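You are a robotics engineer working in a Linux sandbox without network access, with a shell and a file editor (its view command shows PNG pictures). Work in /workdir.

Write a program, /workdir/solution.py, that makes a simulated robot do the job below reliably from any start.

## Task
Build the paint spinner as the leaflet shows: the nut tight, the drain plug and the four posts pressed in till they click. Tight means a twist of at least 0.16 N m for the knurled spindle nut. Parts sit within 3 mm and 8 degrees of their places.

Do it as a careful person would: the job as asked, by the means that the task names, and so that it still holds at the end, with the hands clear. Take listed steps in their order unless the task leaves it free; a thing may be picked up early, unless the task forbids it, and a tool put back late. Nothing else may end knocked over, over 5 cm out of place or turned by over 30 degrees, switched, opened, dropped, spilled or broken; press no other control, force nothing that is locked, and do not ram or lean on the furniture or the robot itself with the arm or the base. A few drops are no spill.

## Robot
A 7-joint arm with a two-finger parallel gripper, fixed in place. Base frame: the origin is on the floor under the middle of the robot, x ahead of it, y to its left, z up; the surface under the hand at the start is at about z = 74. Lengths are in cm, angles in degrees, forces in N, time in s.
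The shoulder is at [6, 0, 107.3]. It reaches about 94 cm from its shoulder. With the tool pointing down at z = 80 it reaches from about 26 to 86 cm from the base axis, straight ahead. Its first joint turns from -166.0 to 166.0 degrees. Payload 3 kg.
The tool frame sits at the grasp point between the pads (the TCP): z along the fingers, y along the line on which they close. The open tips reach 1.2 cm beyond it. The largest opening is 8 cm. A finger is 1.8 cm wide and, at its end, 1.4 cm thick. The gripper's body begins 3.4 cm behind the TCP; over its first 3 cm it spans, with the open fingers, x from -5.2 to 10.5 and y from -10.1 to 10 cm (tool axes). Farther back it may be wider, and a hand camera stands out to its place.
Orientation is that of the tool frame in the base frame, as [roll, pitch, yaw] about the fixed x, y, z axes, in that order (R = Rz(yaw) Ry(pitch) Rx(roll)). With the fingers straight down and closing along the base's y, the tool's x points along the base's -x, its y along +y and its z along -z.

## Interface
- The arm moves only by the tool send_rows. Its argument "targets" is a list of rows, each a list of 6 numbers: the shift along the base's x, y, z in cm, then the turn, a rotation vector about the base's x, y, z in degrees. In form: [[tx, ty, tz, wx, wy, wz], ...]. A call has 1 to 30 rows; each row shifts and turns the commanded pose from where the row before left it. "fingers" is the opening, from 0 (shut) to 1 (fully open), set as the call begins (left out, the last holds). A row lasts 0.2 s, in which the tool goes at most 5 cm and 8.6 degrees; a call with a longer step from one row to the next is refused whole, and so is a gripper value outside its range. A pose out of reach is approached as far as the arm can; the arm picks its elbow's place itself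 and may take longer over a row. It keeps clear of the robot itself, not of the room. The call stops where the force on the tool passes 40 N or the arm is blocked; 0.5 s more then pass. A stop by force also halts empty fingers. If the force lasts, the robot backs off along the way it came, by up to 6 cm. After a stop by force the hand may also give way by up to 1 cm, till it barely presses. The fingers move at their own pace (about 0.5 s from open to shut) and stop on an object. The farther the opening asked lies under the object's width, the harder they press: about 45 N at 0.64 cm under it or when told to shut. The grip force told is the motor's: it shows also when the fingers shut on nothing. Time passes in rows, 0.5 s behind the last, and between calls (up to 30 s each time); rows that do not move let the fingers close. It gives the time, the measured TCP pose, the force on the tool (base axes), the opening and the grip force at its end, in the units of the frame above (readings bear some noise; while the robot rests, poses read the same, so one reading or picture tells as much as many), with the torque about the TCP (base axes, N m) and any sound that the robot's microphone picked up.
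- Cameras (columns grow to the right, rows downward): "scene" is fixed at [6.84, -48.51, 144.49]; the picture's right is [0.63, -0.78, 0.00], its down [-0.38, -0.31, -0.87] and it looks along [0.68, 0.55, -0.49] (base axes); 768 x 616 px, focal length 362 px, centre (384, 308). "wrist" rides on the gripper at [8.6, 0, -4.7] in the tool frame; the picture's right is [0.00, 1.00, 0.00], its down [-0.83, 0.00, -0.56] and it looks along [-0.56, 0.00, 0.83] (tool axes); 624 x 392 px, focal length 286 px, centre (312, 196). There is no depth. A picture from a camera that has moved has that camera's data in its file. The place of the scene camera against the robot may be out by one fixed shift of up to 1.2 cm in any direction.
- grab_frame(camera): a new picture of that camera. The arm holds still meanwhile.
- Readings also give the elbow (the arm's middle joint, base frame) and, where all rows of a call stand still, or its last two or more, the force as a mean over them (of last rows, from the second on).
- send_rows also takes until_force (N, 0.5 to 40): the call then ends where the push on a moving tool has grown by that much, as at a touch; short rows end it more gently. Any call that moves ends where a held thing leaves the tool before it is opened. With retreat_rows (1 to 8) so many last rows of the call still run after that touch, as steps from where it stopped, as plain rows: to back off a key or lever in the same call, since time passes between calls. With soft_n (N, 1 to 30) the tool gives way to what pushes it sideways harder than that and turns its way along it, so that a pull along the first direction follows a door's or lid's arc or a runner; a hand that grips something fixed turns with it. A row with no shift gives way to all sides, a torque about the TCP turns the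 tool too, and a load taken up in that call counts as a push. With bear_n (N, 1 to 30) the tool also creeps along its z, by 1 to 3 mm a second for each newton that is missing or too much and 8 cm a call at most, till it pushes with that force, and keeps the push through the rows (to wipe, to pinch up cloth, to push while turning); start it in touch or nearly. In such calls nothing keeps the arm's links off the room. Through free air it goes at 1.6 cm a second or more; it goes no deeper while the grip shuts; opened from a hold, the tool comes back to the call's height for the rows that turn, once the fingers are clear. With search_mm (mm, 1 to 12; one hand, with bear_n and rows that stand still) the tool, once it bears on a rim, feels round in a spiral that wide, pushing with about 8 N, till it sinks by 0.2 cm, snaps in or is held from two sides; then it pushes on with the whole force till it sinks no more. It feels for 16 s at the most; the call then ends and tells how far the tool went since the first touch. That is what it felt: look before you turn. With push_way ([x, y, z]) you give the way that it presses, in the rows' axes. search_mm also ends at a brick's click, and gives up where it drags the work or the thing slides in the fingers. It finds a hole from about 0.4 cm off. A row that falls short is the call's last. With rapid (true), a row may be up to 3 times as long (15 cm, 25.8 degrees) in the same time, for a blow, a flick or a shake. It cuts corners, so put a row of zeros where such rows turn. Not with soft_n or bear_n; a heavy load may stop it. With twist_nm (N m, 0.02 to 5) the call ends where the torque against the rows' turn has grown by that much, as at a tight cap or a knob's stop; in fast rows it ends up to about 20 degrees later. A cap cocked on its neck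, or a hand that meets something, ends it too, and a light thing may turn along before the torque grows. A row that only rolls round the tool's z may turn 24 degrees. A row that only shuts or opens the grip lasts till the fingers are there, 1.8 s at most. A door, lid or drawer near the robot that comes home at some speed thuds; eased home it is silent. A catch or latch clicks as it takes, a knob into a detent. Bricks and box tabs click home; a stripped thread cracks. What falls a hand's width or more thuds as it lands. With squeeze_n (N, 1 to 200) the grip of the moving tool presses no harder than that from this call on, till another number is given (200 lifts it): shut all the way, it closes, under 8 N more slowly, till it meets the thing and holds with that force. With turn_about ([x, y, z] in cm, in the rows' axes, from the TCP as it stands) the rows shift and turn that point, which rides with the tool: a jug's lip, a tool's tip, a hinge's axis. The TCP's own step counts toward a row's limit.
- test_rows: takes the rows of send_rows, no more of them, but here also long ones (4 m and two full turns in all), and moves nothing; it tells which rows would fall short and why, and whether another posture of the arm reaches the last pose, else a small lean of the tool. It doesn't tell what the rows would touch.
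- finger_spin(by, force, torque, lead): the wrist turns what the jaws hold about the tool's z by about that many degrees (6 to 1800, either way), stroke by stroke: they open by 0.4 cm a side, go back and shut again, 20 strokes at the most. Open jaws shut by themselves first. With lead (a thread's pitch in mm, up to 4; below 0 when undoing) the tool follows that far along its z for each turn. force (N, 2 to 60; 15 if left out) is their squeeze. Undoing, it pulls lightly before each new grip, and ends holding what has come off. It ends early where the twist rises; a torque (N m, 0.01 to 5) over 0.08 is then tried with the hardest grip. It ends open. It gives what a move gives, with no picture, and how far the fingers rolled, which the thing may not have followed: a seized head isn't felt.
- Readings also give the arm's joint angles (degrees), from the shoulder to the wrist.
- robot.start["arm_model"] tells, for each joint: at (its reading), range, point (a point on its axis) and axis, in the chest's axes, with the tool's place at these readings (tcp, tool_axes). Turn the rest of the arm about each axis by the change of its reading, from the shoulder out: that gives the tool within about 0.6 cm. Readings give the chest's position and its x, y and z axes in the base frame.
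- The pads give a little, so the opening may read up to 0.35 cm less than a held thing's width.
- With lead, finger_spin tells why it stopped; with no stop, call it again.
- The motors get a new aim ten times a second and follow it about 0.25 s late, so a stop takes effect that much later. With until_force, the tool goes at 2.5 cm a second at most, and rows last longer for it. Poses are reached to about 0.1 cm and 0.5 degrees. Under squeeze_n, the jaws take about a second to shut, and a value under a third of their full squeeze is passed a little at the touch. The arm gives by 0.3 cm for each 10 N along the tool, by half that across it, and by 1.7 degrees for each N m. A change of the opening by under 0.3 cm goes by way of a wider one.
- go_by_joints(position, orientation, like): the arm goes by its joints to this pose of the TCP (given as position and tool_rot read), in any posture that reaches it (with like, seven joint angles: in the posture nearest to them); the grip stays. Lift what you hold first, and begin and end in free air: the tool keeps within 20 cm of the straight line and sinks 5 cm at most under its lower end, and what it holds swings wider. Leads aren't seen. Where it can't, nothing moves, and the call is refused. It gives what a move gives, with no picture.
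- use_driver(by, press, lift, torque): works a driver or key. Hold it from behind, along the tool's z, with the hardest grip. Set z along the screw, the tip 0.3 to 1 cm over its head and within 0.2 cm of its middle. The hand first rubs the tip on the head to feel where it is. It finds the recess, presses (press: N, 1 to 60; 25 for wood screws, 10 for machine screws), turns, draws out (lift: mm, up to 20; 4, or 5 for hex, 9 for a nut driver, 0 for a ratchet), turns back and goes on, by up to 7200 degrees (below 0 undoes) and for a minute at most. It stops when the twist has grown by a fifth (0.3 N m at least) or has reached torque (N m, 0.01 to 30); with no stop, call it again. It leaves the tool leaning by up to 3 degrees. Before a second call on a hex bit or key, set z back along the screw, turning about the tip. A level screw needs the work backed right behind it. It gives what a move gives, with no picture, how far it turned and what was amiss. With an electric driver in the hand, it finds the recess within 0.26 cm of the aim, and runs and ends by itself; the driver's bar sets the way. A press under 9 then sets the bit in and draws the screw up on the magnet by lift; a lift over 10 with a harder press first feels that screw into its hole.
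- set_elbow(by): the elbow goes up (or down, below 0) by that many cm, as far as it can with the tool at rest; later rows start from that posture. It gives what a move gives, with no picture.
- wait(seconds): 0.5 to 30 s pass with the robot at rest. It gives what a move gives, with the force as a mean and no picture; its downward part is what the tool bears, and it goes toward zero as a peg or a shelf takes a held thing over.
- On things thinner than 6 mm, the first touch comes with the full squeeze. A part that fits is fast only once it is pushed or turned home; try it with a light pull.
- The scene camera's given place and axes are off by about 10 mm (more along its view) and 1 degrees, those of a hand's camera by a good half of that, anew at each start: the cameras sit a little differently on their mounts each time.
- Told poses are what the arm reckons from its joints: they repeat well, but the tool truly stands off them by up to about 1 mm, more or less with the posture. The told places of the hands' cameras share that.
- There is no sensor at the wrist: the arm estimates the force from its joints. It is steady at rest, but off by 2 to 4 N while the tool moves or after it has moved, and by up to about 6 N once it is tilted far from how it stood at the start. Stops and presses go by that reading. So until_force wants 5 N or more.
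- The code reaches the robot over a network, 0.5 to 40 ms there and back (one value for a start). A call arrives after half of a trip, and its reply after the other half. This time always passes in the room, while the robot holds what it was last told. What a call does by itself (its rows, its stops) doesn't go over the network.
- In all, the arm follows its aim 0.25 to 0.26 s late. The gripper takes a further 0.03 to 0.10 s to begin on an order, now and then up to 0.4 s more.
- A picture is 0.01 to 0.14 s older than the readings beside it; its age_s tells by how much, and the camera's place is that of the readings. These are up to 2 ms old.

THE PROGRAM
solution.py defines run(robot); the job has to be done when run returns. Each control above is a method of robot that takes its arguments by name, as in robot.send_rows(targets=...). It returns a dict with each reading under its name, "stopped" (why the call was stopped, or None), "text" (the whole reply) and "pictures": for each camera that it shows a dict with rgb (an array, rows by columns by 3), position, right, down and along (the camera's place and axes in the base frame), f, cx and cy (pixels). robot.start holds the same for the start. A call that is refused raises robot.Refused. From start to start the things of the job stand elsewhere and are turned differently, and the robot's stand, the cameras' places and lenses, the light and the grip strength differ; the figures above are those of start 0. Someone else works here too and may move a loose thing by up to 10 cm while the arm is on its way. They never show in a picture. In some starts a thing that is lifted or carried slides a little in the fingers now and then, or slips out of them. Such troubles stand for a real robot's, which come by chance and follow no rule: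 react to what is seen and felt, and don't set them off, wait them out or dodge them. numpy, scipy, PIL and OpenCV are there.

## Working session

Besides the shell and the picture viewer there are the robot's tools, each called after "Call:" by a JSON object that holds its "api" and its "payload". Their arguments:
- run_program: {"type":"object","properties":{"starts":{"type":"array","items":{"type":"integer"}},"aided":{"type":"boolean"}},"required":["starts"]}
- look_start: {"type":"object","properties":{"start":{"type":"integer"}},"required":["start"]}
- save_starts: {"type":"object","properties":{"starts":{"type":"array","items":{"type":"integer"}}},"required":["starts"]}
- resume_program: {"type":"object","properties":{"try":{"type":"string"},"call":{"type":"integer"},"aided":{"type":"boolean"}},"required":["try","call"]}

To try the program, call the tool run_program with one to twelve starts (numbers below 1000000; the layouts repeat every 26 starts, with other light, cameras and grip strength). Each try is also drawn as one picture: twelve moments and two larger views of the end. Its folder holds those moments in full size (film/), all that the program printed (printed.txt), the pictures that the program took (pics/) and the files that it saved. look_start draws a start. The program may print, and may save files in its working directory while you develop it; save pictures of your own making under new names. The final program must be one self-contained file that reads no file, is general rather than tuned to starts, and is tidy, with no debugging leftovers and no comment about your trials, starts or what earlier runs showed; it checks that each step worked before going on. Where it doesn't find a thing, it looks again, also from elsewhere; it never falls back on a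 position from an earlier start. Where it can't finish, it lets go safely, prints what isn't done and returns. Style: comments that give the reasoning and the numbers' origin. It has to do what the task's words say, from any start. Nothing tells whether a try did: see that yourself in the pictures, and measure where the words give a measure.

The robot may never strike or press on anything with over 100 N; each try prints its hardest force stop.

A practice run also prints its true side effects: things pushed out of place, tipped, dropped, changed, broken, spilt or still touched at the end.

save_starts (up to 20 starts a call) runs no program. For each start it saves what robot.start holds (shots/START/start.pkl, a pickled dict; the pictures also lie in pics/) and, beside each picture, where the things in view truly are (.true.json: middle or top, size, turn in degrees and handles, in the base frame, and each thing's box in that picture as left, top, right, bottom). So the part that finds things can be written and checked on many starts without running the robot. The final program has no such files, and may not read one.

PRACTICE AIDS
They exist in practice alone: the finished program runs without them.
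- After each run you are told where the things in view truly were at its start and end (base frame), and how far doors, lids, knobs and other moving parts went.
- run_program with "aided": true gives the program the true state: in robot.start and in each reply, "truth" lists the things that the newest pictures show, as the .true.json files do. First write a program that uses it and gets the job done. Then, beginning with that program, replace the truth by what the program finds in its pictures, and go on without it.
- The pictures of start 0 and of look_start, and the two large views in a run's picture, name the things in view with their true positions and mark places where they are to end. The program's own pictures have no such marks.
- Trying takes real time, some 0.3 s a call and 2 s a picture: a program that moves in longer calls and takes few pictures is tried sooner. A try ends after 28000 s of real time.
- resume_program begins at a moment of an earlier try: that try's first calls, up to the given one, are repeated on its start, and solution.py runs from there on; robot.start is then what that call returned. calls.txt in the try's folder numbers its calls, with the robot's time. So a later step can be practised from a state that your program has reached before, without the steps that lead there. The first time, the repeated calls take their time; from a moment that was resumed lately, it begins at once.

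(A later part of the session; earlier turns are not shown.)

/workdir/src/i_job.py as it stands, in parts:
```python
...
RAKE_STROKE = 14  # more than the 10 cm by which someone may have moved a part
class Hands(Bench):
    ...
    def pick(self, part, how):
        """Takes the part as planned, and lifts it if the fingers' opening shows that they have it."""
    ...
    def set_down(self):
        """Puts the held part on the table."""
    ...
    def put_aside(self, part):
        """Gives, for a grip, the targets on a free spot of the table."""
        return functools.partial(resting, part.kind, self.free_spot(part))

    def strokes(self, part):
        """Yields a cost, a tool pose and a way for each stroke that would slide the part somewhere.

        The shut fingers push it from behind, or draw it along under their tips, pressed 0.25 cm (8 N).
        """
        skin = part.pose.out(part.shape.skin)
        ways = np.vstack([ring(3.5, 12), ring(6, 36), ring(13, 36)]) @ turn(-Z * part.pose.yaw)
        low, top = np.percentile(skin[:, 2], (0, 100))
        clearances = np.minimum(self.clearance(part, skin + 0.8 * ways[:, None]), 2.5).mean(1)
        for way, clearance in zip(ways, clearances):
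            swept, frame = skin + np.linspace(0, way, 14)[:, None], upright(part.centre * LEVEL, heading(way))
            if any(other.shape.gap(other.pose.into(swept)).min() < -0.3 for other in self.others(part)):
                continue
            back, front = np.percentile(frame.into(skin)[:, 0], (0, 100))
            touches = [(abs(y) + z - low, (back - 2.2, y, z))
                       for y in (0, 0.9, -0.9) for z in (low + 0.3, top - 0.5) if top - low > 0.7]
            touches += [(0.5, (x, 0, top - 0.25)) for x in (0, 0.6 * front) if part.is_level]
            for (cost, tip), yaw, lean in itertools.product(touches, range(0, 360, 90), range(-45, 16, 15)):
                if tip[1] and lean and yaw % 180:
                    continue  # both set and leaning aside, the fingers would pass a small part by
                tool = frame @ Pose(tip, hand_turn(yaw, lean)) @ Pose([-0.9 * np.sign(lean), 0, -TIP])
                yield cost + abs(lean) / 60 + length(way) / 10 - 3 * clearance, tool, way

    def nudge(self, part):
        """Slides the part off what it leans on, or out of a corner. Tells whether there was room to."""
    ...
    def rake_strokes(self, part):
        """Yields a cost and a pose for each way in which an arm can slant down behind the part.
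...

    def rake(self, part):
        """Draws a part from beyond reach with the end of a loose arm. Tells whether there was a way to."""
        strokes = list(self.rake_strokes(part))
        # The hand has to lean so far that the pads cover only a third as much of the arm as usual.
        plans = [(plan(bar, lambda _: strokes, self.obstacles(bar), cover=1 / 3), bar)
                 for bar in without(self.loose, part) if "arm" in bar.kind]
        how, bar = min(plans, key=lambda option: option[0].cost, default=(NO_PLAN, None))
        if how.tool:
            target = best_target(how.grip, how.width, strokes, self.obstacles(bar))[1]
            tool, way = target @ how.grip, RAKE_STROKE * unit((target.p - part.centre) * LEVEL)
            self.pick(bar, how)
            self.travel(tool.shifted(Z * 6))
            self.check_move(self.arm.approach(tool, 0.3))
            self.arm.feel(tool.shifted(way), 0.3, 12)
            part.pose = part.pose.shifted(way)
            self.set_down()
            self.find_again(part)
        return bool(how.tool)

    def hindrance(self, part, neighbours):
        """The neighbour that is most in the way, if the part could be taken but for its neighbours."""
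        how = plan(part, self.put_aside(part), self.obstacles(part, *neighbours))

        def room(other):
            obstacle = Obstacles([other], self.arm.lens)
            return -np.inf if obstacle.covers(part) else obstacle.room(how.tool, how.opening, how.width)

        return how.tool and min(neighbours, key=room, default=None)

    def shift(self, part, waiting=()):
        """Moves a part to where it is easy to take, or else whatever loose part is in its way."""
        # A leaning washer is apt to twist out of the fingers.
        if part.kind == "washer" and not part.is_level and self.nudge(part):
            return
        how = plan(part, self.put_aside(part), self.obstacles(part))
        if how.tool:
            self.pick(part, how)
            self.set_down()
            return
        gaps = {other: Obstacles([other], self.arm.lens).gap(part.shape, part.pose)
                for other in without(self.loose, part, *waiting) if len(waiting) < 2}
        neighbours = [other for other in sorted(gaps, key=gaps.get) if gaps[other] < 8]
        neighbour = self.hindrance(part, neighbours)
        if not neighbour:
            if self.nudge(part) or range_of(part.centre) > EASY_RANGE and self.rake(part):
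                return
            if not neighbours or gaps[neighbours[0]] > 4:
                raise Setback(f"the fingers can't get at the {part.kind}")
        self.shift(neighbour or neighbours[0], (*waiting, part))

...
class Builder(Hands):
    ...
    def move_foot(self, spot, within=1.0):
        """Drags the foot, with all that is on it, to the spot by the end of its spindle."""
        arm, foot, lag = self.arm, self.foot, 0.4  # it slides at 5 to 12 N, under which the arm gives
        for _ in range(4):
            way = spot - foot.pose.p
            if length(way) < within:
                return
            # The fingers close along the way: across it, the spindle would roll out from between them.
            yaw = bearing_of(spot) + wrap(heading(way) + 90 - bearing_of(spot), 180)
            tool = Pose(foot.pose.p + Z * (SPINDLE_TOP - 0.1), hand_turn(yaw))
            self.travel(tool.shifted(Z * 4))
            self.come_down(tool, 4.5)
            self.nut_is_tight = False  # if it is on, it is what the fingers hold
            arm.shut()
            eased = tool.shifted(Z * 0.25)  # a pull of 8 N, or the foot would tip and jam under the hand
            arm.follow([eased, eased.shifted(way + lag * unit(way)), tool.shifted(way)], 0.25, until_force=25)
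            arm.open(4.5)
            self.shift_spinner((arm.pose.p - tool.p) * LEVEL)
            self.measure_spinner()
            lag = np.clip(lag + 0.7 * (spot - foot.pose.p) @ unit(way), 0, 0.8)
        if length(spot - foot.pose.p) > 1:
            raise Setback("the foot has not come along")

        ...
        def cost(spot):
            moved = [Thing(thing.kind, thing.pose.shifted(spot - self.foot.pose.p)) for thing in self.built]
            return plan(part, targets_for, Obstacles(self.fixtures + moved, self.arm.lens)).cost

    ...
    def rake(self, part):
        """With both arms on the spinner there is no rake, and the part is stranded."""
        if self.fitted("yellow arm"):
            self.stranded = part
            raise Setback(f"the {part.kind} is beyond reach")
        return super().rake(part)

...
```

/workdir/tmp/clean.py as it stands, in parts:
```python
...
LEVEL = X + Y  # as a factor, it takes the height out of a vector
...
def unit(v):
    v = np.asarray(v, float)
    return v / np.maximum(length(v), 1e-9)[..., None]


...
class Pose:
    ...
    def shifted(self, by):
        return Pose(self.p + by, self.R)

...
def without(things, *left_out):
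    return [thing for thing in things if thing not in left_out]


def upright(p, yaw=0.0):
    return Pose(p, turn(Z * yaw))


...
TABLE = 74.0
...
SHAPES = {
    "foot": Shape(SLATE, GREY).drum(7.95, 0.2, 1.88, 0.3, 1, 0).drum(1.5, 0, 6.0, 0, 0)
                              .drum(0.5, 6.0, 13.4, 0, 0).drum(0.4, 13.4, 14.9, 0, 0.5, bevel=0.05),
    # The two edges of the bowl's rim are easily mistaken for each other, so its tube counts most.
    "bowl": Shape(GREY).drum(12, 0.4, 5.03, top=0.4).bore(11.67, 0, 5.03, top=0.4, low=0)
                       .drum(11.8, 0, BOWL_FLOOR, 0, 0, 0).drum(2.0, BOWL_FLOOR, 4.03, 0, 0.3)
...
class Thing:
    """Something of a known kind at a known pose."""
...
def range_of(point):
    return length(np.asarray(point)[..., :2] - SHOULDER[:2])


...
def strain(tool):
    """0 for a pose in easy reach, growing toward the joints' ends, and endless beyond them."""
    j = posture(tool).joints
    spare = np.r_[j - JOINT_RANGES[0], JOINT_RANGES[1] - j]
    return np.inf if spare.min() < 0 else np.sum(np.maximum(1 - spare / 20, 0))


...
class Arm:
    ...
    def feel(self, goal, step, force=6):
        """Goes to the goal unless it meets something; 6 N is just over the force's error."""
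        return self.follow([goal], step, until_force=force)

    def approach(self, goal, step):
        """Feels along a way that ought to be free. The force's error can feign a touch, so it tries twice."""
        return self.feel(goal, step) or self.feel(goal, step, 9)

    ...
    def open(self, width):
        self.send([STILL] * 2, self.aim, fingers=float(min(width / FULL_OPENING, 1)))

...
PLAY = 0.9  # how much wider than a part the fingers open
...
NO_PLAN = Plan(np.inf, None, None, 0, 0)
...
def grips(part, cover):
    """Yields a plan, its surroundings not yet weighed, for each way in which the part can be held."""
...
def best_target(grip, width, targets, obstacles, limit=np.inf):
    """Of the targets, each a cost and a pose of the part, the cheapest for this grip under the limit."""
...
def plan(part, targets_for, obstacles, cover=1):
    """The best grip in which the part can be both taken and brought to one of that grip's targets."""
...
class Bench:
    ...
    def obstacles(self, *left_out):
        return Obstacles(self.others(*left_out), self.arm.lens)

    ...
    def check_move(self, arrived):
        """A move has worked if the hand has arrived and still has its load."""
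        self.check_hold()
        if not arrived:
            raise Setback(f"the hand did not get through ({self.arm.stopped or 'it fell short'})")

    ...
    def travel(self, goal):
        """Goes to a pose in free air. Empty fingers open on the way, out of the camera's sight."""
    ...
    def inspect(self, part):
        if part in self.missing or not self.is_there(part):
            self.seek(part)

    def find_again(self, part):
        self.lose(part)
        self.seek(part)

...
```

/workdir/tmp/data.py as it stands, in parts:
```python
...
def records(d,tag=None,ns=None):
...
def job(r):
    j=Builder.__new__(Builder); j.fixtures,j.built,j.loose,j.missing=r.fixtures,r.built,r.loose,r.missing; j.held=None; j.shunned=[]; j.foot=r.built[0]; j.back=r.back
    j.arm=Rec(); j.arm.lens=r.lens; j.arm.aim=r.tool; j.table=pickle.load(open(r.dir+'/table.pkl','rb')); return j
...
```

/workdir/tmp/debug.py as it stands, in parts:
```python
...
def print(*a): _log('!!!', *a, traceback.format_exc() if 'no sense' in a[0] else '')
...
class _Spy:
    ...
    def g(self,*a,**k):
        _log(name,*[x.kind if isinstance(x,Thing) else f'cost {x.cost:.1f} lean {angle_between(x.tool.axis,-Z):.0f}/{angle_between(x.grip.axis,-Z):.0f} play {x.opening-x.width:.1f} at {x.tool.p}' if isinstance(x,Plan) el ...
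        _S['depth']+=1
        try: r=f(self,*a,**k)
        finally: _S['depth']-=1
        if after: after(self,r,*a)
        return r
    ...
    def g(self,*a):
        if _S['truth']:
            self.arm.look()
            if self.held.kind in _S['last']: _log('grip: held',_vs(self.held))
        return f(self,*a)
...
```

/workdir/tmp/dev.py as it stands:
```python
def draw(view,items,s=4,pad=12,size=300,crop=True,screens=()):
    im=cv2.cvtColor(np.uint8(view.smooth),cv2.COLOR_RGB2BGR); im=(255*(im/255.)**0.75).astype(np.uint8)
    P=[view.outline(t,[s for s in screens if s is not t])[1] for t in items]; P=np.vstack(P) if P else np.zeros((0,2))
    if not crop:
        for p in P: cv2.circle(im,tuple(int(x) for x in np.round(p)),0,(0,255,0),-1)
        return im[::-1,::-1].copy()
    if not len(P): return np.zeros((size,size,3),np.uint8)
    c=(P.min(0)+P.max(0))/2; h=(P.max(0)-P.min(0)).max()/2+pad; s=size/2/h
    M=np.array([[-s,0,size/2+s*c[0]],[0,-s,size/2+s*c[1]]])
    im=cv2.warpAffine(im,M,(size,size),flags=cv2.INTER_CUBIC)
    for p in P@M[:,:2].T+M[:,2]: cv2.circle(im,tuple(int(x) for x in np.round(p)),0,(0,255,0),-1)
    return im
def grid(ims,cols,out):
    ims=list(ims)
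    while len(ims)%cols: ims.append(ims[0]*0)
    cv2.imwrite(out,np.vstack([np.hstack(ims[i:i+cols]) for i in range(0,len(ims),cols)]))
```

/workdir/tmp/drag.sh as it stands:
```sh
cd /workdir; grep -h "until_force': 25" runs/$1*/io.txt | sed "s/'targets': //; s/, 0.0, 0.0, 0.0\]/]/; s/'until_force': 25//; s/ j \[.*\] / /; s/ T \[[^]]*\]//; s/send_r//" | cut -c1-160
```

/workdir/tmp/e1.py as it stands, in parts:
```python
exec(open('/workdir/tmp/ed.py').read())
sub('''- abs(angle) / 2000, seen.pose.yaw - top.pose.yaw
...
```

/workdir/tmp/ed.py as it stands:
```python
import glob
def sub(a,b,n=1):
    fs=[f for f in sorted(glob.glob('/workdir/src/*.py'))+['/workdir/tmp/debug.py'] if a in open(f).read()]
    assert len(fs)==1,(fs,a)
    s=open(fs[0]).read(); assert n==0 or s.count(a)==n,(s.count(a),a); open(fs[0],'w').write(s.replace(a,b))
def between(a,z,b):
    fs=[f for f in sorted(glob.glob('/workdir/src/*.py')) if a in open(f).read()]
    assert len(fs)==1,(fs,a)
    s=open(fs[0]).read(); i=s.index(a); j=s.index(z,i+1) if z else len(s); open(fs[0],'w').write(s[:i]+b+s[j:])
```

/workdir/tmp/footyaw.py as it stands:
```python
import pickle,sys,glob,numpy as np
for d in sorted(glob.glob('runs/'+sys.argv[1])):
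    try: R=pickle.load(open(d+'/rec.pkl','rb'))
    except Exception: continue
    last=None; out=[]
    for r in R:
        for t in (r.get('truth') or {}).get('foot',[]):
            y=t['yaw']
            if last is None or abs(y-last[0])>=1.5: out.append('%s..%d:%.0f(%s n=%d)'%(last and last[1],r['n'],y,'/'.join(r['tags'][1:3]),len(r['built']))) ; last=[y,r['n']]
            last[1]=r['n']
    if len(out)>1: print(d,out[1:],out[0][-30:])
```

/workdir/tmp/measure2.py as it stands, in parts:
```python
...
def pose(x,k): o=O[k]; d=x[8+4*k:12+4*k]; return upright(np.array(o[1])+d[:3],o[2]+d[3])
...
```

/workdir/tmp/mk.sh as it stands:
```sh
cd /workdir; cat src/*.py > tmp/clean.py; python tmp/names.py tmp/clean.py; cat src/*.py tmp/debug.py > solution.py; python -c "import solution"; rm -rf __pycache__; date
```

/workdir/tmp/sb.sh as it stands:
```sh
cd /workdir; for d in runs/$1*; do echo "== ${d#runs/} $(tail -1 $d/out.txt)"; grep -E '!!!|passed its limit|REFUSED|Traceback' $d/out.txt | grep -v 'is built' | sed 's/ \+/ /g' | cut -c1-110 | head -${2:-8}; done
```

Call:
{"api": "run_program", "payload": {"starts": [310,303], "aided": true}}

```text
start 310: the program ran to its end; ended at 1063 s after 576 calls; force stops 0; side effects: none; picture: runs/069_start310/film.png
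truly, at the start (base frame, cm): splash bowl middle [56.4, 59.6, 76.5], turned 120.0 degrees; spacer sleeve middle [82.2, -10.3, 74.7], turned 91.0 degrees; ball bearing middle [44.8, 0.2, 74.5], turned -149.0 degrees; paint shield middle [53.8, -10.8, 74.6], turned 157.0 degrees; spinner hub middle [71.9, -3.1, 75.6], turned -103.0 degrees; wide washer middle [74.4, -12.2, 74.1], turned -109.0 degrees; red spinner arm middle [69.2, 10.2, 75.8], turned 3.0 degrees; yellow spinner arm middle [69.5, 4.1, 75.8], turned -8.0 degrees; drain plug middle [53.4, 10.6, 75.3], turned -143.0 degrees; red canvas post middle [46.8, 27.0, 76.0], turned 128.0 degrees; red canvas post middle [52.4, 27.0, 76.0], turned -16.0 degrees; yellow canvas post middle [43.1, 27.3, 75.6], turned -83.0 degrees; yellow canvas post middle [81.3, 11.9, 75.6], turned 67.0 degrees; knurled spindle nut middle [82.7, -2.2, 74.7], turned -53.0 degrees
truly, at the end (base frame, cm): splash bowl middle [69.1, 32.9, 78.5], turned -92.0 degrees; spacer sleeve middle [69.0, 33.0, 80.9], turned 122.0 degrees; paint shield middle [69.0, 33.0, 83.3], turned -173.0 degrees; spinner hub middle [69.1, 33.0, 85.6], turned -174.0 degrees; wide washer middle [69.0, 33.0, 87.3], turned -75.0 degrees; red spinner arm middle [69.0, 33.0, 86.0], turned 97.0 degrees; yellow spinner arm middle [69.1, 33.0, 86.8], turned -174.0 degrees; drain plug middle [59.7, 33.2, 77.3], turned -138.0 degrees; red canvas post middle [70.0, 25.1, 87.7], turned 147.0 degrees; red canvas post middle [68.1, 41.0, 87.7], turned 16.0 degrees; yellow canvas post middle [61.1, 32.2, 88.1], turned -53.0 degrees; yellow canvas post middle [77.1, 33.9, 88.1], turned 37.0 degrees; knurled spindle nut middle [69.0, 33.0, 88.2], turned -23.0 degrees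; cast spinner foot middle [69.0, 33.0, 81.4], turned -90.0 degrees

start 303: the program ran to its end; ended at 1294 s after 706 calls; force stops 0; side effects: none; picture: runs/069_start303/film.png
truly, at the start (base frame, cm): splash bowl middle [53.2, 37.2, 76.5], turned -107.0 degrees; spacer sleeve middle [48.1, -4.2, 74.7], turned 83.0 degrees; ball bearing middle [48.7, -31.5, 74.5], turned 96.0 degrees; paint shield middle [77.0, -31.4, 74.6], turned -150.0 degrees; spinner hub middle [47.8, -24.5, 75.6], turned -121.0 degrees; wide washer middle [68.4, -28.6, 74.1], turned -69.0 degrees; red spinner arm middle [72.4, -14.3, 75.8], turned -5.0 degrees; yellow spinner arm middle [69.5, -20.8, 75.8], turned 0.0 degrees; drain plug middle [54.8, 5.2, 75.3], turned 65.0 degrees; red canvas post middle [57.7, -24.4, 76.0], turned 90.0 degrees; red canvas post middle [78.1, -2.7, 76.0], turned -78.0 degrees; yellow canvas post middle [56.2, -10.8, 75.6], turned 163.0 degrees; yellow canvas post middle [94.1, -11.4, 75.6], turned -30.0 degrees; knurled spindle nut middle [53.6, -0.4, 74.7], turned -60.0 degrees; cast spinner foot middle [69.0, 8.0, 81.4], turned -90.0 degrees
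truly, at the end (base frame, cm): splash bowl middle [69.2, 8.0, 78.5], turned -89.0 degrees; paint shield middle [69.2, 8.0, 83.3], turned -140.0 degrees; spinner hub middle [69.3, 8.0, 85.6], turned -178.0 degrees; wide washer middle [69.3, 8.0, 87.3], turned -65.0 degrees; red spinner arm middle [69.2, 8.1, 86.0], turned 92.0 degrees; yellow spinner arm middle [69.3, 8.0, 86.8], turned 2.0 degrees; drain plug middle [59.8, 7.9, 77.3], turned -115.0 degrees; red canvas post middle [69.5, 0.1, 87.7], turned 91.0 degrees; red canvas post middle [69.0, 16.0, 87.7], turned 163.0 degrees; yellow canvas post middle [77.3, 8.3, 88.1], turned 111.0 degrees; yellow canvas post middle [61.3, 7.8, 88.1], turned 159.0 degrees; knurled spindle nut middle [69.2, 8.0, 88.2], turned -54.0 degrees; cast spinner foot middle [69.2, 8.0, 81.4], turned -81.0 degrees
```

```bash
cd /workdir; sh tmp/sb.sh 069 12; python tmp/footyaw.py '069*'; sh tmp/drag.sh 069
```

```text
== 069_start303  706 END clock 1293.9 cpu 118 pictures 133
 482 !!! Setback: the fingers missed the nut. 
== 069_start310  576 END clock 1062.7 cpu 67 pictures 112
 73 !!! Setback: the bowl has moved. 
runs/069_start303 ['74..91:-84(measure_foot/measure_spinner n=1)', '152..195:-81(measure_foot/measure_spinner n=1)'] e..9:-90(find_foot/survey n=0)
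85  {([-5.6, 4.07, 0.25], 30), } -> 135.3 [63.8, 11.95, 89.25] [-179.7, 0.4, -126.3] F [9.2, -6.4, 3.1] w 0.74 20.8  
86  {([-0.88, 0.64, -0.25], 8), } -> 137.5 [62.73, 12.79, 89.21] [-179.8, 0.4, -126.3] F [3.1, -4.5, 9.3] w 0.74 20.7  
188  {([5.47, -4.09, 0.25], 30), } -> 307.1 [68.1, 9.01, 89.11] [179.9, -0.2, -126.5] F [-8.1, 6.2, 3.7] w 0.74 29.8  
189  {([0.85, -0.64, -0.25], 8), } -> 309.2 [69.3, 8.09, 89.15] [-179.9, 0.0, -126.6] F [1.0, 3.6, 7.3] w 0.74 30.0  
```

```bash
cd /workdir && sed -i 's/eased = tool.shifted(Z \* 0.25)/eased = tool.shifted(Z * 0.6)/; s/arm.follow(\[eased, eased.shifted(way + lag \* unit(way)), tool.shifted(way)\]/arm.follow([eased, eased.shifted(way + 0 * lag * unit(way)), tool.shifted(way)]/' src/i_job.py && python tmp/res.py 069_start303 74 'self.move_foot(self.home+toward(144)*8); self.move_foot(self.home,0.3); self.move_foot(self.home+toward(70)*8); self.move_foot(self.home,0.3)'
```

```text
undefined: [] unused: []
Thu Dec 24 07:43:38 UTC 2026
```

Call:
{"api": "resume_program", "payload": {"try": "069_start303", "call": 74, "aided": true}}

```text
start 303: the program ran to its end; ended at 108 s after 12 calls; force stops 0; side effects: spin foot was pushed out of place; picture: runs/070_start303/film.png
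truly, at the start (base frame, cm): splash bowl middle [53.2, 37.2, 76.5], turned -107.0 degrees; spacer sleeve middle [48.1, -4.2, 74.7], turned 83.0 degrees; ball bearing middle [48.7, -31.5, 74.5], turned 96.0 degrees; paint shield middle [77.0, -31.4, 74.6], turned -150.0 degrees; spinner hub middle [47.8, -24.5, 75.6], turned -121.0 degrees; wide washer middle [68.4, -28.6, 74.1], turned -69.0 degrees; red spinner arm middle [72.4, -14.3, 75.8], turned -5.0 degrees; yellow spinner arm middle [69.5, -20.8, 75.8], turned 0.0 degrees; drain plug middle [54.8, 5.2, 75.3], turned 65.0 degrees; red canvas post middle [57.7, -24.4, 76.0], turned 90.0 degrees; red canvas post middle [78.1, -2.7, 76.0], turned -78.0 degrees; yellow canvas post middle [56.2, -10.8, 75.6], turned 163.0 degrees; yellow canvas post middle [94.1, -11.4, 75.6], turned -30.0 degrees; knurled spindle nut middle [53.6, -0.4, 74.7], turned -60.0 degrees; cast spinner foot middle [69.0, 8.0, 81.4], turned -90.0 degrees
truly, at the end (base frame, cm): splash bowl middle [53.2, 37.2, 76.5], turned -107.0 degrees; spacer sleeve middle [48.1, -4.2, 74.7], turned 83.0 degrees; ball bearing middle [48.7, -31.5, 74.5], turned 96.0 degrees; paint shield middle [77.0, -31.4, 74.6], turned -150.0 degrees; spinner hub middle [47.8, -24.5, 75.6], turned -121.0 degrees; red spinner arm middle [72.4, -14.3, 75.8], turned -5.0 degrees; yellow spinner arm middle [69.5, -20.8, 75.8], turned 0.0 degrees; drain plug middle [54.8, 5.2, 75.3], turned 65.0 degrees; red canvas post middle [57.7, -24.4, 76.0], turned 90.0 degrees; red canvas post middle [78.1, -2.7, 76.0], turned -78.0 degrees; yellow canvas post middle [56.2, -10.8, 75.6], turned 163.0 degrees; knurled spindle nut middle [53.6, -0.4, 74.7], turned -60.0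 degrees; cast spinner foot middle [62.8, 12.4, 81.4], turned -84.0 degrees; leaflet middle [96.0, 14.7, 87.3], turned -75.0 degrees
```

```bash
cd /workdir && sh tmp/sb.sh 070 12; python tmp/footyaw.py '070*'; sh tmp/drag.sh 070; grep "foot now" runs/070*/out.txt
```

```text
== 070_start303   12 END clock 107.7 cpu 0 pictures 0
 12 !!! CRASH Traceback (most recent call last):
9  {([-5.3, 3.85, 0.6], 30), } -> 102.8 [63.97, 11.53, 89.66] [-179.6, 0.4, -126.3] F [10.6, -6.7, 3.6] w 0.74 21.4  
10  {([-1.18, 0.85, -0.6], 9), } -> 105.2 [62.77, 12.42, 89.49] [-179.6, 0.5, -126.3] F [6.7, -6.9, 13.1] w 0.74 22.2  
```

```bash
cd /workdir && sed -i 's/eased = tool.shifted(Z \* 0.6)/eased = tool.shifted(Z * 0.25)/; s/way + 0 \* lag/way + lag/' src/i_job.py && diff -r src tmp/src_067; tail -22 runs/068_start310/calls.txt | tr '\n' ';'; grep -n "mount red arm" runs/069_start310/out.txt
```

```text
diff -r src/i_job.py tmp/src_067/i_job.py
154,159c154,156
<         """Yields a cost and a pose for each way in which an arm can slant down behind the part.
< 
<         With its end on the table it draws most surely; at the part's half height it reaches farthest.
<         """
<         for aside, slant, height in itertools.product((0, 15, -15, 30, -30), (35, 25, 18), (TABLE, part.centre[2])):
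<             frame = upright(part.centre, bearing_of(part.centre) + aside).at_height(height)
---
>         """Yields a cost and a pose for each way in which an arm can slant down to the table behind the part."""
>         for aside, slant in itertools.product((0, 15, -15, 30, -30), (35, 25, 18)):
>             frame = upright(np.where(Z > 0, TABLE, part.centre), bearing_of(part.centre) + aside)
164c161
<                 yield 8 - room - slant / 10 + abs(aside) / 20 + 2 * (height > TABLE), pose
---
>                 yield 8 - room - slant / 10 + abs(aside) / 20, pose
911 1907.7 s send_rows;912 1907.7 s grab_frame;913 1914.3 s send_rows;914 1915.8 s send_rows;915 1916.6 s send_rows;916 1916.7 s grab_frame;917 1924.4 s send_rows;918 1926.9 s send_rows;919 1928.4 s send_rows;920 1928.5 s grab_frame;921 1931.0 s send_rows;922 1931.1 s grab_frame;923 1933.7 s send_rows;924 1934.8 s go_by_joints;925 1934.9 s grab_frame;926 1940.7 s send_rows;927 1942.6 s send_rows;928 1944.0 s send_rows;929 1944.1 s grab_frame;930 1950.3 s send_rows;931 1953.0 s send_rows;932 1954.2 s send_rows;52: 309 mount red arm 0
```

```bash
cd /workdir && python tmp/res.py 069_start310 318 '
for p in list(self.loose): self.lose(p); p.pose=Pose()
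self.search(self.views_of_table(1), self.table)
_log([(p.kind,p.centre.round(1).tolist()) for p in self.loose],[p.kind for p in self.missing],len(self.built))
far=max(self.loose,key=lambda p: range_of(p.centre)); self.inspect(far); self.insist(lambda a: self.shift(far))'
```

```text
undefined: [] unused: []
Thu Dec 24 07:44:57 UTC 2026
```

Call:
{"api": "resume_program", "payload": {"try": "068_start310", "call": 929, "aided": true}}

```text
start 310: the program ran to its end; ended at 2021 s after 37 calls; force stops 0; side effects: none; picture: runs/071_start310/film.png
truly, at the start (base frame, cm): splash bowl middle [56.4, 59.6, 76.5], turned 120.0 degrees; spacer sleeve middle [82.2, -10.3, 74.7], turned 91.0 degrees; ball bearing middle [44.8, 0.2, 74.5], turned -149.0 degrees; paint shield middle [53.8, -10.8, 74.6], turned 157.0 degrees; spinner hub middle [71.9, -3.1, 75.6], turned -103.0 degrees; wide washer middle [74.4, -12.2, 74.1], turned -109.0 degrees; red spinner arm middle [69.2, 10.2, 75.8], turned 3.0 degrees; yellow spinner arm middle [69.5, 4.1, 75.8], turned -8.0 degrees; drain plug middle [53.4, 10.6, 75.3], turned -143.0 degrees; red canvas post middle [46.8, 27.0, 76.0], turned 128.0 degrees; red canvas post middle [52.4, 27.0, 76.0], turned -16.0 degrees; yellow canvas post middle [43.1, 27.3, 75.6], turned -83.0 degrees; yellow canvas post middle [81.3, 11.9, 75.6], turned 67.0 degrees; knurled spindle nut middle [82.7, -2.2, 74.7], turned -53.0 degrees
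truly, at the end (base frame, cm): splash bowl middle [69.0, 33.1, 78.5], turned -92.0 degrees; spacer sleeve middle [69.0, 32.9, 80.9], turned 121.0 degrees; ball bearing middle [69.0, 33.0, 82.2], turned 20.0 degrees; paint shield middle [69.0, 33.0, 83.3], turned -173.0 degrees; spinner hub middle [69.0, 32.9, 85.6], turned 179.0 degrees; red spinner arm middle [85.9, -12.6, 74.4], turned 0.0 degrees; yellow spinner arm middle [61.0, -8.0, 74.4], turned 14.0 degrees; drain plug middle [59.6, 33.4, 77.3], turned -144.0 degrees; red canvas post middle [42.6, 37.9, 76.0], turned -172.0 degrees; red canvas post middle [49.8, 51.0, 76.0], turned 55.0 degrees; yellow canvas post middle [43.1, 27.3, 75.6], turned -83.0 degrees; yellow canvas post middle [103.6, 2.9, 74.8], turned 161.0 degrees; knurled spindle nut middle [42.7, 46.1, 74.7], turned 107.0 degrees
```

```bash
cd /workdir && sed 's/ \+/ /g' runs/071*/out.txt | cut -c1-330 | head -50
```

```text
 0 LOSE <module> red arm [69.22 10.14 75.82] tilt 0
 0 LOSE <module> yellow arm [69.56 4.05 75.81] tilt 0
 0 LOSE <module> nut [82.72 -2.23 74.7 ] tilt 0
 0 LOSE <module> red post [46.8 27.01 76.05] tilt 0
 0 LOSE <module> red post [52.36 26.93 76.05] tilt 0
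 0 LOSE <module> yellow post [43.07 27.27 75.65] tilt 0
 0 LOSE <module> yellow post [81.33 11.82 75.65] tilt 0
 0 LOSE <module> washer [ 74.47 -12.24 74.1 ] tilt 0
 30 [('red arm', [85.9, -12.6, 74.4]), ('yellow arm', [61.0, -8.1, 74.4]), ('nut', [42.8, 46.1, 74.7]), ('red post', [49.8, 50.9, 76.0]), ('red post', [42.7, 37.8, 76.0]), ('yellow post', [43.1, 27.2, 75.6]), ('yellow post', [103.6, 2.8, 74.8]), ('washer', [42.6, 55.8, 74.1])] [] 7
 34 inspected yellow post true [103.6, 2.9, 74.8] err [ 0.1 -0.1 -0.05] tilt 90/90
 34 shift yellow post
 34 nudge yellow post
 34 rake yellow post
 34 !!! Setback: the fingers can't get at the yellow post. 
 34 shift yellow post
 34 nudge yellow post
 34 rake yellow post
 34 !!! Setback: the fingers can't get at the yellow post. 
 34 shift yellow post
 34 nudge yellow post
 34 rake yellow post
 34 !!! Setback: the fingers can't get at the yellow post. 
 34 shift yellow post
 34 nudge yellow post
 34 rake yellow post
 34 !!! Setback: the fingers can't get at the yellow post. 
 34 shift yellow post
 34 nudge yellow post
 34 rake yellow post
 34 !!! Setback: the fingers can't get at the yellow post. 
 34 shift yellow post
 34 nudge yellow post
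 34 rake yellow post
 34 !!! Setback: the fingers can't get at the yellow post. 
 34 shift yellow post
 34 nudge yellow post
 34 rake yellow post
 34 !!! Setback: the fingers can't get at the yellow post. 
 34 shift yellow post
 34 nudge yellow post
 34 rake yellow post
 34 !!! Setback: the fingers can't get at the yellow post. 
 37 !!! Not done: red arm not in place, yellow arm not in place, washer not in place, nut not in place, red post not in place, red post not in place, yellow post not in place, yellow post not in place, nut not tight. 
 37 END clock 2020.6 cpu 62 pictures 14
```

```bash
cd /workdir && cat > tmp/rk2.py <<'E'
exec(open('tmp/data.py').read())
r=list(records('071_start310',ns=range(30,40)))[-1]; j=job(r)
part=max(j.loose+j.missing,key=lambda p:range_of(p.centre)); print(part.centre,part.pose.axis)
strokes=list(j.rake_strokes(part))
for bar in [b for b in j.loose if 'arm' in b.kind]+[Thing('yellow arm',upright([55,-30,74],40))]:
    ob=j.obstacles(bar); G=list(grips(bar,1/3))
    take=[g for g in G if ob.cost(g.tool,g.width+PLAY,g.width)<np.inf]
    print(bar.kind,bar.centre,len(G),len(take),sorted({(round(abs(g.grip.p[0]),1),round(180-g.tool.tilt)) for g in take if abs(g.grip.p[0])>5.5 and g.tool.tilt<137}))
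    ok=[(g.grip.p.round(1).tolist(),round(180-g.tool.tilt),round(best_target(g.grip,g.width,strokes,ob)[0],1),round(ob.cost(g.tool,g.width+PLAY,g.width),1)) for g in G if abs(g.grip.p[0])>5 and g.tool.tilt<145]
    print([o for o in ok if o[2]<np.inf])
E
OMP_NUM_THREADS=1 python tmp/rk2.py
```

```text
[103.64   2.8   74.78] [ 0.38  0.93 -0.01]
red arm [ 85.91 -12.6   74.36] 454 110 []
[([-6.2, -0.0, 1.6], 60, np.float64(1.9), inf), ([6.2, -0.0, 1.6], 60, np.float64(2.3), inf), ([-6.2, 0.0, 1.6], 60, np.float64(1.9), inf), ([6.2, 0.0, 1.6], 60, np.float64(2.3), inf)]
yellow arm [60.99 -8.09 74.41] 702 244 [(np.float64(6.3), 50), (np.float64(6.4), 45), (np.float64(7.3), 50), (np.float64(7.4), 45)]
[]
yellow arm [ 55.  -30.   74.4] 594 323 [(np.float64(6.1), 45), (np.float64(6.2), 50), (np.float64(6.3), 50), (np.float64(6.4), 45), (np.float64(7.6), 45), (np.float64(7.7), 50)]
[([-7.7, 0.0, 1.5], 60, np.float64(1.5), inf), ([-7.7, 0.0, 1.6], 55, np.float64(1.6), inf), ([-7.7, 0.0, 1.6], 50, np.float64(2.1), inf), ([-7.6, 0.0, 1.6], 45, np.float64(3.9), inf), ([-7.5, 0.0, 1.7], 40, np.float64(4.3), inf), ([-6.2, 0.0, 1.5], 60, np.float64(1.9), inf), ([-6.2, 0.0, 1.6], 55, np.float64(3.2), inf), ([-6.2, 0.0, 1.6], 50, np.float64(3.9), inf), ([-6.1, 0.0, 1.6], 45, np.float64(4.5), inf), ([6.1, 0.0, 1.6], 45, np.float64(4.9), np.float64(0.0)), ([6.2, 0.0, 1.6], 50, np.float64(4.3), np.float64(0.3)), ([6.2, 0.0, 1.6], 55, np.float64(3.6), inf), ([6.2, 0.0, 1.5], 60, np.float64(2.3), inf), ([7.5, 0.0, 1.7], 40, np.float64(4.7), np.float64(0.0)), ([7.6, 0.0, 1.6], 45, np.float64(4.3), np.float64(0.0)), ([7.7, 0.0, 1.6], 50, np.float64(2.5), np.float64(0.3)), ([7.7, 0.0, 1.6], 55, np.float64(2.0), inf), ([7.7, 0.0, 1.5], 60, np.float64(1.9), inf), ([-7.7, 0.0, 1.5], 60, np.float64(1.5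), inf), ([-7.7, 0.0, 1.6], 55, np.float64(1.6), inf), ([-7.7, 0.0, 1.6], 50, np.float64(2.1), inf), ([-7.6, 0.0, 1.6], 45, np.float64(3.9), inf), ([-7.5, 0.0, 1.7], 40, np.float64(4.3), inf), ([-6.2, 0.0, 1.5], 60, np.float64(1.9), inf), ([-6.2, 0.0, 1.6], 55, np.float64(3.2), inf), ([-6.2, 0.0, 1.6], 50, np.float64(3.9), inf), ([-6.1, 0.0, 1.6], 45, np.float64(4.5), inf), ([6.1, 0.0, 1.6], 45, np.float64(4.9), np.float64(0.0)), ([6.2, 0.0, 1.6], 50, np.float64(4.3), np.float64(0.3)), ([6.2, 0.0, 1.6], 55, np.float64(3.6), inf), ([6.2, 0.0, 1.5], 60, np.float64(2.3), inf), ([7.5, 0.0, 1.7], 40, np.float64(4.7), np.float64(0.0)), ([7.6, 0.0, 1.6], 45, np.float64(4.3), np.float64(0.0)), ([7.7, 0.0, 1.6], 50, np.float64(2.5), np.float64(0.3)), ([7.7, 0.0, 1.6], 55, np.float64(2.0), inf), ([7.7, 0.0, 1.5], 60, np.float64(1.9), inf)]
```

```bash
cd /workdir && python - <<'E'
exec(open('tmp/ed.py').read())
sub('''                yield 8 - room - slant / 10 + abs(aside) / 20 + 2 * (height > TABLE), pose
''','''                for face in (pose, pose @ SHAPES["red arm"].flip):
                    yield 8 - room - slant / 10 + abs(aside) / 20 + 2 * (height > TABLE), face
''')
E
python tmp/res.py 069_start310 318 '
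for p in list(self.loose): self.lose(p); p.pose=Pose()
self.search(self.views_of_table(1), self.table)
far=max(self.loose,key=lambda p: range_of(p.centre)); self.inspect(far); self.insist(lambda a: (a and self.inspect(far), self.shift(far)))'
```

```text
undefined: [] unused: []
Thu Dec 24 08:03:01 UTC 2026
```

Call:
{"api": "resume_program", "payload": {"try": "068_start310", "call": 929, "aided": true}}

```text
start 310: the program ran to its end; ended at 2116 s after 57 calls; force stops 0; side effects: none; picture: runs/072_start310/film.png
truly, at the start (base frame, cm): splash bowl middle [56.4, 59.6, 76.5], turned 120.0 degrees; spacer sleeve middle [82.2, -10.3, 74.7], turned 91.0 degrees; ball bearing middle [44.8, 0.2, 74.5], turned -149.0 degrees; paint shield middle [53.8, -10.8, 74.6], turned 157.0 degrees; spinner hub middle [71.9, -3.1, 75.6], turned -103.0 degrees; wide washer middle [74.4, -12.2, 74.1], turned -109.0 degrees; red spinner arm middle [69.2, 10.2, 75.8], turned 3.0 degrees; yellow spinner arm middle [69.5, 4.1, 75.8], turned -8.0 degrees; drain plug middle [53.4, 10.6, 75.3], turned -143.0 degrees; red canvas post middle [46.8, 27.0, 76.0], turned 128.0 degrees; red canvas post middle [52.4, 27.0, 76.0], turned -16.0 degrees; yellow canvas post middle [43.1, 27.3, 75.6], turned -83.0 degrees; yellow canvas post middle [81.3, 11.9, 75.6], turned 67.0 degrees; knurled spindle nut middle [82.7, -2.2, 74.7], turned -53.0 degrees
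truly, at the end (base frame, cm): splash bowl middle [69.0, 33.1, 78.5], turned -92.0 degrees; spacer sleeve middle [69.0, 32.9, 80.9], turned 121.0 degrees; ball bearing middle [69.0, 33.0, 82.2], turned 20.0 degrees; paint shield middle [69.0, 33.0, 83.3], turned -173.0 degrees; spinner hub middle [69.0, 32.9, 85.6], turned 179.0 degrees; red spinner arm middle [85.9, -12.6, 74.4], turned 0.0 degrees; yellow spinner arm middle [61.0, -8.0, 74.4], turned 14.0 degrees; drain plug middle [59.6, 33.4, 77.3], turned -144.0 degrees; red canvas post middle [42.6, 37.9, 76.0], turned -172.0 degrees; red canvas post middle [49.8, 51.0, 76.0], turned 55.0 degrees; yellow canvas post middle [43.1, 27.3, 75.6], turned -83.0 degrees; yellow canvas post middle [103.6, 2.9, 74.8], turned 161.0 degrees; knurled spindle nut middle [42.7, 46.1, 74.7], turned 107.0 degrees
```

```bash
cd /workdir && sed 's/ \+/ /g' runs/072*/out.txt | cut -c1-200 | tail -n +9 | head -30
```

```text
 34 inspected yellow post true [103.6, 2.9, 74.8] err [ 0.03 -0.13 0.02] tilt 89/90
 34 shift yellow post
 34 nudge yellow post
 34 rake yellow post
 34 !!! Setback: the fingers can't get at the yellow post. 
 37 inspected yellow post true [103.6, 2.9, 74.8] err [0.27 0.54 0.01] tilt 90/90
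 37 shift yellow post
 37 nudge yellow post
 37 rake yellow post
 37 !!! Setback: the fingers can't get at the yellow post. 
 40 inspected yellow post true [103.6, 2.9, 74.8] err [ 0.12 -0.13 -0.03] tilt 90/90
 40 shift yellow post
 40 nudge yellow post
 40 rake yellow post
 40 !!! Setback: the fingers can't get at the yellow post. 
 43 inspected yellow post true [103.6, 2.9, 74.8] err [ 0.09 -0.12 -0.05] tilt 90/90
 43 shift yellow post
 43 nudge yellow post
 43 rake yellow post
 43 !!! Setback: the fingers can't get at the yellow post. 
 46 inspected yellow post true [103.6, 2.9, 74.8] err [ 0.11 -0.11 -0.05] tilt 90/90
 46 shift yellow post
 46 nudge yellow post
 46 rake yellow post
 46 !!! Setback: the fingers can't get at the yellow post. 
 48 inspected yellow post true [103.6, 2.9, 74.8] err [ 0.07 -0.12 -0.03] tilt 91/90
 48 shift yellow post
 48 nudge yellow post
 48 rake yellow post
 48 !!! Setback: the fingers can't get at the yellow post. 
```

```bash
cd /workdir && cat > tmp/rk2.py <<'E'
exec(open('tmp/data.py').read())
r=list(records('072_start310',ns=range(30,40)))[-1]; j=job(r)
part=max(j.loose+j.missing,key=lambda p:range_of(p.centre))
strokes=list(j.rake_strokes(part))
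for bar in [b for b in j.loose if 'arm' in b.kind]:
    ob=j.obstacles(bar); G=list(grips(bar,1/3))
    print(bar.kind,bar.centre,'tilt %.1f'%bar.pose.tilt,'low %.2f'%bar.lowest)
    for g in G:
        if abs(g.grip.p[0])>5.5 and 128<g.tool.tilt<142 and g.tool.R[2,0]>0:
            print('  ',g.grip.p,g.grip.axis,'target %.1f'%best_target(g.grip,g.width,strokes,ob)[0],'strain %.1f'%strain(g.tool),'room %.2f'%ob.room(g.tool,g.width+PLAY,g.width))
E
OMP_NUM_THREADS=1 python tmp/rk2.py
```

```text
red arm [ 85.9  -12.62  74.35] tilt 0.8 low 73.93
yellow arm [60.99 -8.1  74.42] tilt 179.7 low 74.00
   [-8.54 -0.   -0.87] [0.64 0.   0.77] target 4.6 strain inf room 1.34
   [-8.6  -0.   -0.85] [0.71 0.   0.71] target 3.0 strain inf room 0.78
   [-8.65 -0.   -0.83] [0.77 0.   0.64] target 2.1 strain inf room 0.14
   [-7.54 -0.   -0.86] [0.64 0.   0.77] target 4.8 strain inf room 1.34
   [-7.6  -0.   -0.85] [0.71 0.   0.71] target 4.3 strain inf room 0.80
   [-7.65 -0.   -0.83] [0.77 0.   0.64] target 2.6 strain inf room 0.15
   [-6.04 -0.   -0.86] [0.64 0.   0.77] target inf strain inf room 1.34
   [-6.1  -0.   -0.85] [0.71 0.   0.71] target 4.9 strain inf room 0.82
   [-6.15 -0.   -0.83] [0.77 0.   0.64] target 4.4 strain inf room 0.18
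   [ 6.46 -0.   -0.84] [0.64 0.   0.77] target inf strain inf room 0.00
   [ 6.4  -0.   -0.83] [0.71 0.   0.71] target inf strain inf room 0.00
   [ 6.35 -0.   -0.81] [0.77 0.   0.64] target inf strain inf room 0.00
   [ 7.46 -0.   -0.84] [0.64 0.   0.77] target inf strain inf room 0.00
   [ 7.4  -0.   -0.83] [0.71 0.   0.71] target inf strain inf room 0.00
   [ 7.35 -0.   -0.81] [0.77 0.   0.64] target inf strain inf room 0.00
   [-8.55  0.   -0.84] [0.64 0.   0.77] target 4.5 strain 0.0 room 0.00
   [-8.6   0.   -0.83] [0.71 0.   0.71] target 3.0 strain inf room 0.00
   [-8.65  0.   -0.81] [0.77 0.   0.64] target 2.1 strain inf room 0.00
   [-7.55  0.   -0.84] [0.64 0.   0.77] target 4.8 strain 0.0 room 0.00
   [-7.6   0.   -0.83] [0.71 0.   0.71] target 4.3 strain 0.4 room 0.00
   [-7.65  0.   -0.81] [0.77 0.   0.64] target 2.6 strain inf room 0.00
   [-6.05  0.   -0.85] [0.64 0.   0.77] target inf strain 0.0 room 0.00
   [-6.1   0.   -0.83] [0.71 0.   0.71] target 4.9 strain 0.0 room 0.00
   [-6.15  0.   -0.81] [0.77 0.   0.64] target 4.3 strain 0.8 room 0.00
   [ 6.45  0.   -0.86] [0.64 0.   0.77] target inf strain 0.0 room 1.34
   [ 6.4   0.   -0.85] [0.71 0.   0.71] target inf strain 0.0 room 0.91
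   [ 6.35  0.   -0.83] [0.77 0.   0.64] target inf strain 0.0 room 0.48
   [ 7.45  0.   -0.86] [0.64 0.   0.77] target inf strain 0.0 room 1.34
   [ 7.4   0.   -0.85] [0.71 0.   0.71] target inf strain 0.0 room 0.91
   [ 7.35  0.   -0.83] [0.77 0.   0.64] target inf strain 0.0 room 0.48
```

```bash
cd /workdir && python - <<'E'
exec(open('tmp/ed.py').read())
between('''    def rake(self, part):
        """Draws a part''','    def hindrance(','''    def rake(self, part):
        """Draws a part from beyond reach with the end of a loose arm. Tells whether there was one to take."""
        strokes, bars = list(self.rake_strokes(part)), [bar for bar in without(self.loose, part) if "arm" in bar.kind]
        # The hand has to lean so far that the pads cover only a third as much of the arm as usual.
        plans = [(plan(bar, lambda _: strokes, self.obstacles(bar), cover=1 / 3), bar) for bar in bars]
        how, bar = min(plans, key=lambda option: option[0].cost, default=(NO_PLAN, None))
        if not how.tool:
            # Laid elsewhere, an arm may allow that grip.
            self.shunned += [bar.centre for bar in bars]
            return any(self.move_aside(bar) for bar in bars)
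        target = best_target(how.grip, how.width, strokes, self.obstacles(bar))[1]
        tool, way = target @ how.grip, RAKE_STROKE * unit((target.p - part.centre) * LEVEL)
        self.pick(bar, how)
        self.travel(tool.shifted(Z * 6))
        self.check_move(self.arm.approach(tool, 0.3))
        self.arm.feel(tool.shifted(way), 0.3, 12)
        part.pose = part.pose.shifted(way)
        self.set_down()
        self.find_again(part)
        return True

''')
sub('''        how = plan(part, self.put_aside(part), self.obstacles(part))
        if how.tool:
            self.pick(part, how)
            self.set_down()
            return
''','''        if self.move_aside(part):
            return
''')
sub('''        if part.kind == "washer" and not part.is_level and self.nudge(part):
            return
        if self.move_aside(part):
''','''        if part.kind == "washer" and not part.is_level and self.nudge(part) or self.move_aside(part):
''')
sub('''    def strokes(self, part):
''','''    def move_aside(self, part):
        """Takes the part to a free spot. Tells whether there was a grip for that."""
        how = plan(part, self.put_aside(part), self.obstacles(part))
        if how.tool:
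            self.pick(part, how)
            self.set_down()
        return bool(how.tool)

    def strokes(self, part):
''')
E
python tmp/res.py 069_start310 318 '
for p in list(self.loose): self.lose(p); p.pose=Pose()
self.search(self.views_of_table(1), self.table)
self.stranded=far=max(self.loose,key=lambda p: range_of(p.centre))
for _ in range(4):
    if range_of(far.centre)>75: self.insist(lambda a: (self.inspect(far), self.shift(far)))'
```

```text
undefined: [] unused: []
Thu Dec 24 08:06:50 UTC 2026
```

Call:
{"api": "resume_program", "payload": {"try": "068_start310", "call": 929, "aided": true}}

```text
start 310: the program ran to its end; ended at 2273 s after 167 calls; force stops 0; side effects: none; picture: runs/073_start310/film.png
truly, at the start (base frame, cm): splash bowl middle [56.4, 59.6, 76.5], turned 120.0 degrees; spacer sleeve middle [82.2, -10.3, 74.7], turned 91.0 degrees; ball bearing middle [44.8, 0.2, 74.5], turned -149.0 degrees; paint shield middle [53.8, -10.8, 74.6], turned 157.0 degrees; spinner hub middle [71.9, -3.1, 75.6], turned -103.0 degrees; wide washer middle [74.4, -12.2, 74.1], turned -109.0 degrees; red spinner arm middle [69.2, 10.2, 75.8], turned 3.0 degrees; yellow spinner arm middle [69.5, 4.1, 75.8], turned -8.0 degrees; drain plug middle [53.4, 10.6, 75.3], turned -143.0 degrees; red canvas post middle [46.8, 27.0, 76.0], turned 128.0 degrees; red canvas post middle [52.4, 27.0, 76.0], turned -16.0 degrees; yellow canvas post middle [43.1, 27.3, 75.6], turned -83.0 degrees; yellow canvas post middle [81.3, 11.9, 75.6], turned 67.0 degrees; knurled spindle nut middle [82.7, -2.2, 74.7], turned -53.0 degrees
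truly, at the end (base frame, cm):
```

```bash
cd /workdir && sed 's/ \+/ /g' runs/073*/out.txt | cut -c1-200 | tail -n +9 | head -50
```

```text
 34 inspected yellow post true [103.6, 2.9, 74.8] err [ 0.16 -0.13 -0.07] tilt 91/90
 34 shift yellow post
 34 nudge yellow post
 34 rake yellow post
 34 pick red arm cost 0.7 lean 15/15 play 1.8 at [ 85.69 -12.63 75.59]
 37 confirm support 0.90 red arm true [85.9, -12.6, 74.4] err [ 0.02 -0.01 -0.04] tilt 1/0 yaw 0
 43 set_down
 53 ~ send_rows [55.69, 66.37, 76.63] F [-3.6, 0.4, 0.0] w 0.0 stopped in row 13: the held thing left the tool; the commanded pose is now the measured one
 55 ~ send_rows [55.72, 66.42, 76.2] F [-4.2, -0.6, 0.4] w 0.0 stopped in row 12: the force on the tool changed by as much as was asked; the commanded pose now lies on the row's line, as far along as 
 57 LOSE check_hold red arm true [85.9, -12.6, 74.4] err [-30.16 79.23 0.7 ] tilt 0/0 yaw -30
 57 !!! Setback: the red arm slipped out of the fingers. 
 62 inspected yellow post true [103.6, 2.9, 74.8] err [ 0.08 -0.14 -0.03] tilt 91/90
 62 shift yellow post
 62 nudge yellow post
 62 rake yellow post
 62 pick yellow arm cost 18.9 lean 15/165 play 1.8 at [ 53.01 -10.04 75.59]
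 67 confirm support 0.93 yellow arm true [61.0, -8.0, 74.4] err [-0.02 -0.09 0.05] tilt 180/180 yaw -0
 73 ~ send_rows [53.02, -10.02, 77.67] F [-3.1, 0.6, -0.5] w 0.0 stopped in row 7: the held thing left the tool; the commanded pose is now the measured one
 74 LOSE check_hold yellow arm true [61.0, -8.0, 74.4] err [-0. -0.06 2.1 ] tilt 180/180 yaw -0
 74 !!! Setback: the yellow arm slipped out of the fingers. 
 79 inspected yellow post true [103.6, 2.9, 74.8] err [ 0.09 -0.09 -0.05] tilt 90/90
 79 shift yellow post
 79 nudge yellow post
 79 rake yellow post
 79 !!! Setback: the fingers can't get at the yellow post. 
 82 inspected yellow post true [103.6, 2.9, 74.8] err [ 0.1 -0.12 -0.06] tilt 89/90
 82 shift yellow post
 82 nudge yellow post
 82 rake yellow post
 82 !!! Setback: the fingers can't get at the yellow post. 
 85 inspected yellow post true [103.6, 2.9, 74.8] err [ 0.08 -0.12 -0.04] tilt 90/90
 85 shift yellow post
 85 nudge yellow post
 85 rake yellow post
 85 !!! Setback: the fingers can't get at the yellow post. 
 88 inspected yellow post true [103.6, 2.9, 74.8] err [ 0.12 -0.12 -0.07] tilt 90/90
 88 shift yellow post
 88 nudge yellow post
 88 rake yellow post
 88 !!! Setback: the fingers can't get at the yellow post. 
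 91 inspected yellow post true [103.6, 2.9, 74.8] err [ 0.02 -0.13 0. ] tilt 91/90
 91 shift yellow post
 91 nudge yellow post
 91 rake yellow post
 91 !!! Setback: the fingers can't get at the yellow post. 
 94 inspected yellow post true [103.6, 2.9, 74.8] err [ 0.21 -0.09 -0.12] tilt 90/90
 94 shift yellow post
 94 nudge yellow post
 94 rake yellow post
 94 !!! Setback: the fingers can't get at the yellow post. 
```

```bash
cd /workdir && python - <<'E'
exec(open('tmp/ed.py').read())
between('''    def rake(self, part):
        """Draws a part''','        target = best_target(how.grip, how.width, strokes','''    def rake(self, part):
        """Draws a part from beyond reach with the end of a loose arm. Tells whether there was a way to."""
        strokes, plans = list(self.rake_strokes(part)), []
        for bar in without(self.missing + self.loose, part):
            if "arm" in bar.kind:
                self.inspect(bar)
                # The hand has to lean so far that the pads cover only a third as much of the arm as usual.
                plans.append((plan(bar, lambda _: strokes, self.obstacles(bar), cover=1 / 3), bar))
        how, bar = min(plans, key=lambda option: option[0].cost, default=(NO_PLAN, None))
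        if not how.tool:
            if bar:  # laid elsewhere, it may allow that grip the next time
                self.shunned.append(bar.centre)
                self.move_aside(bar)
            return False
''')
E
python tmp/res.py 069_start310 318 '
for p in list(self.loose): self.lose(p); p.pose=Pose()
self.search(self.views_of_table(1), self.table)
self.stranded=far=max(self.loose,key=lambda p: range_of(p.centre))
for _ in range(3):
    if range_of(far.centre)>75: self.insist(lambda a: (self.inspect(far), self.shift(far)))'
```

```text
undefined: [] unused: []
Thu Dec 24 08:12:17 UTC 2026
```

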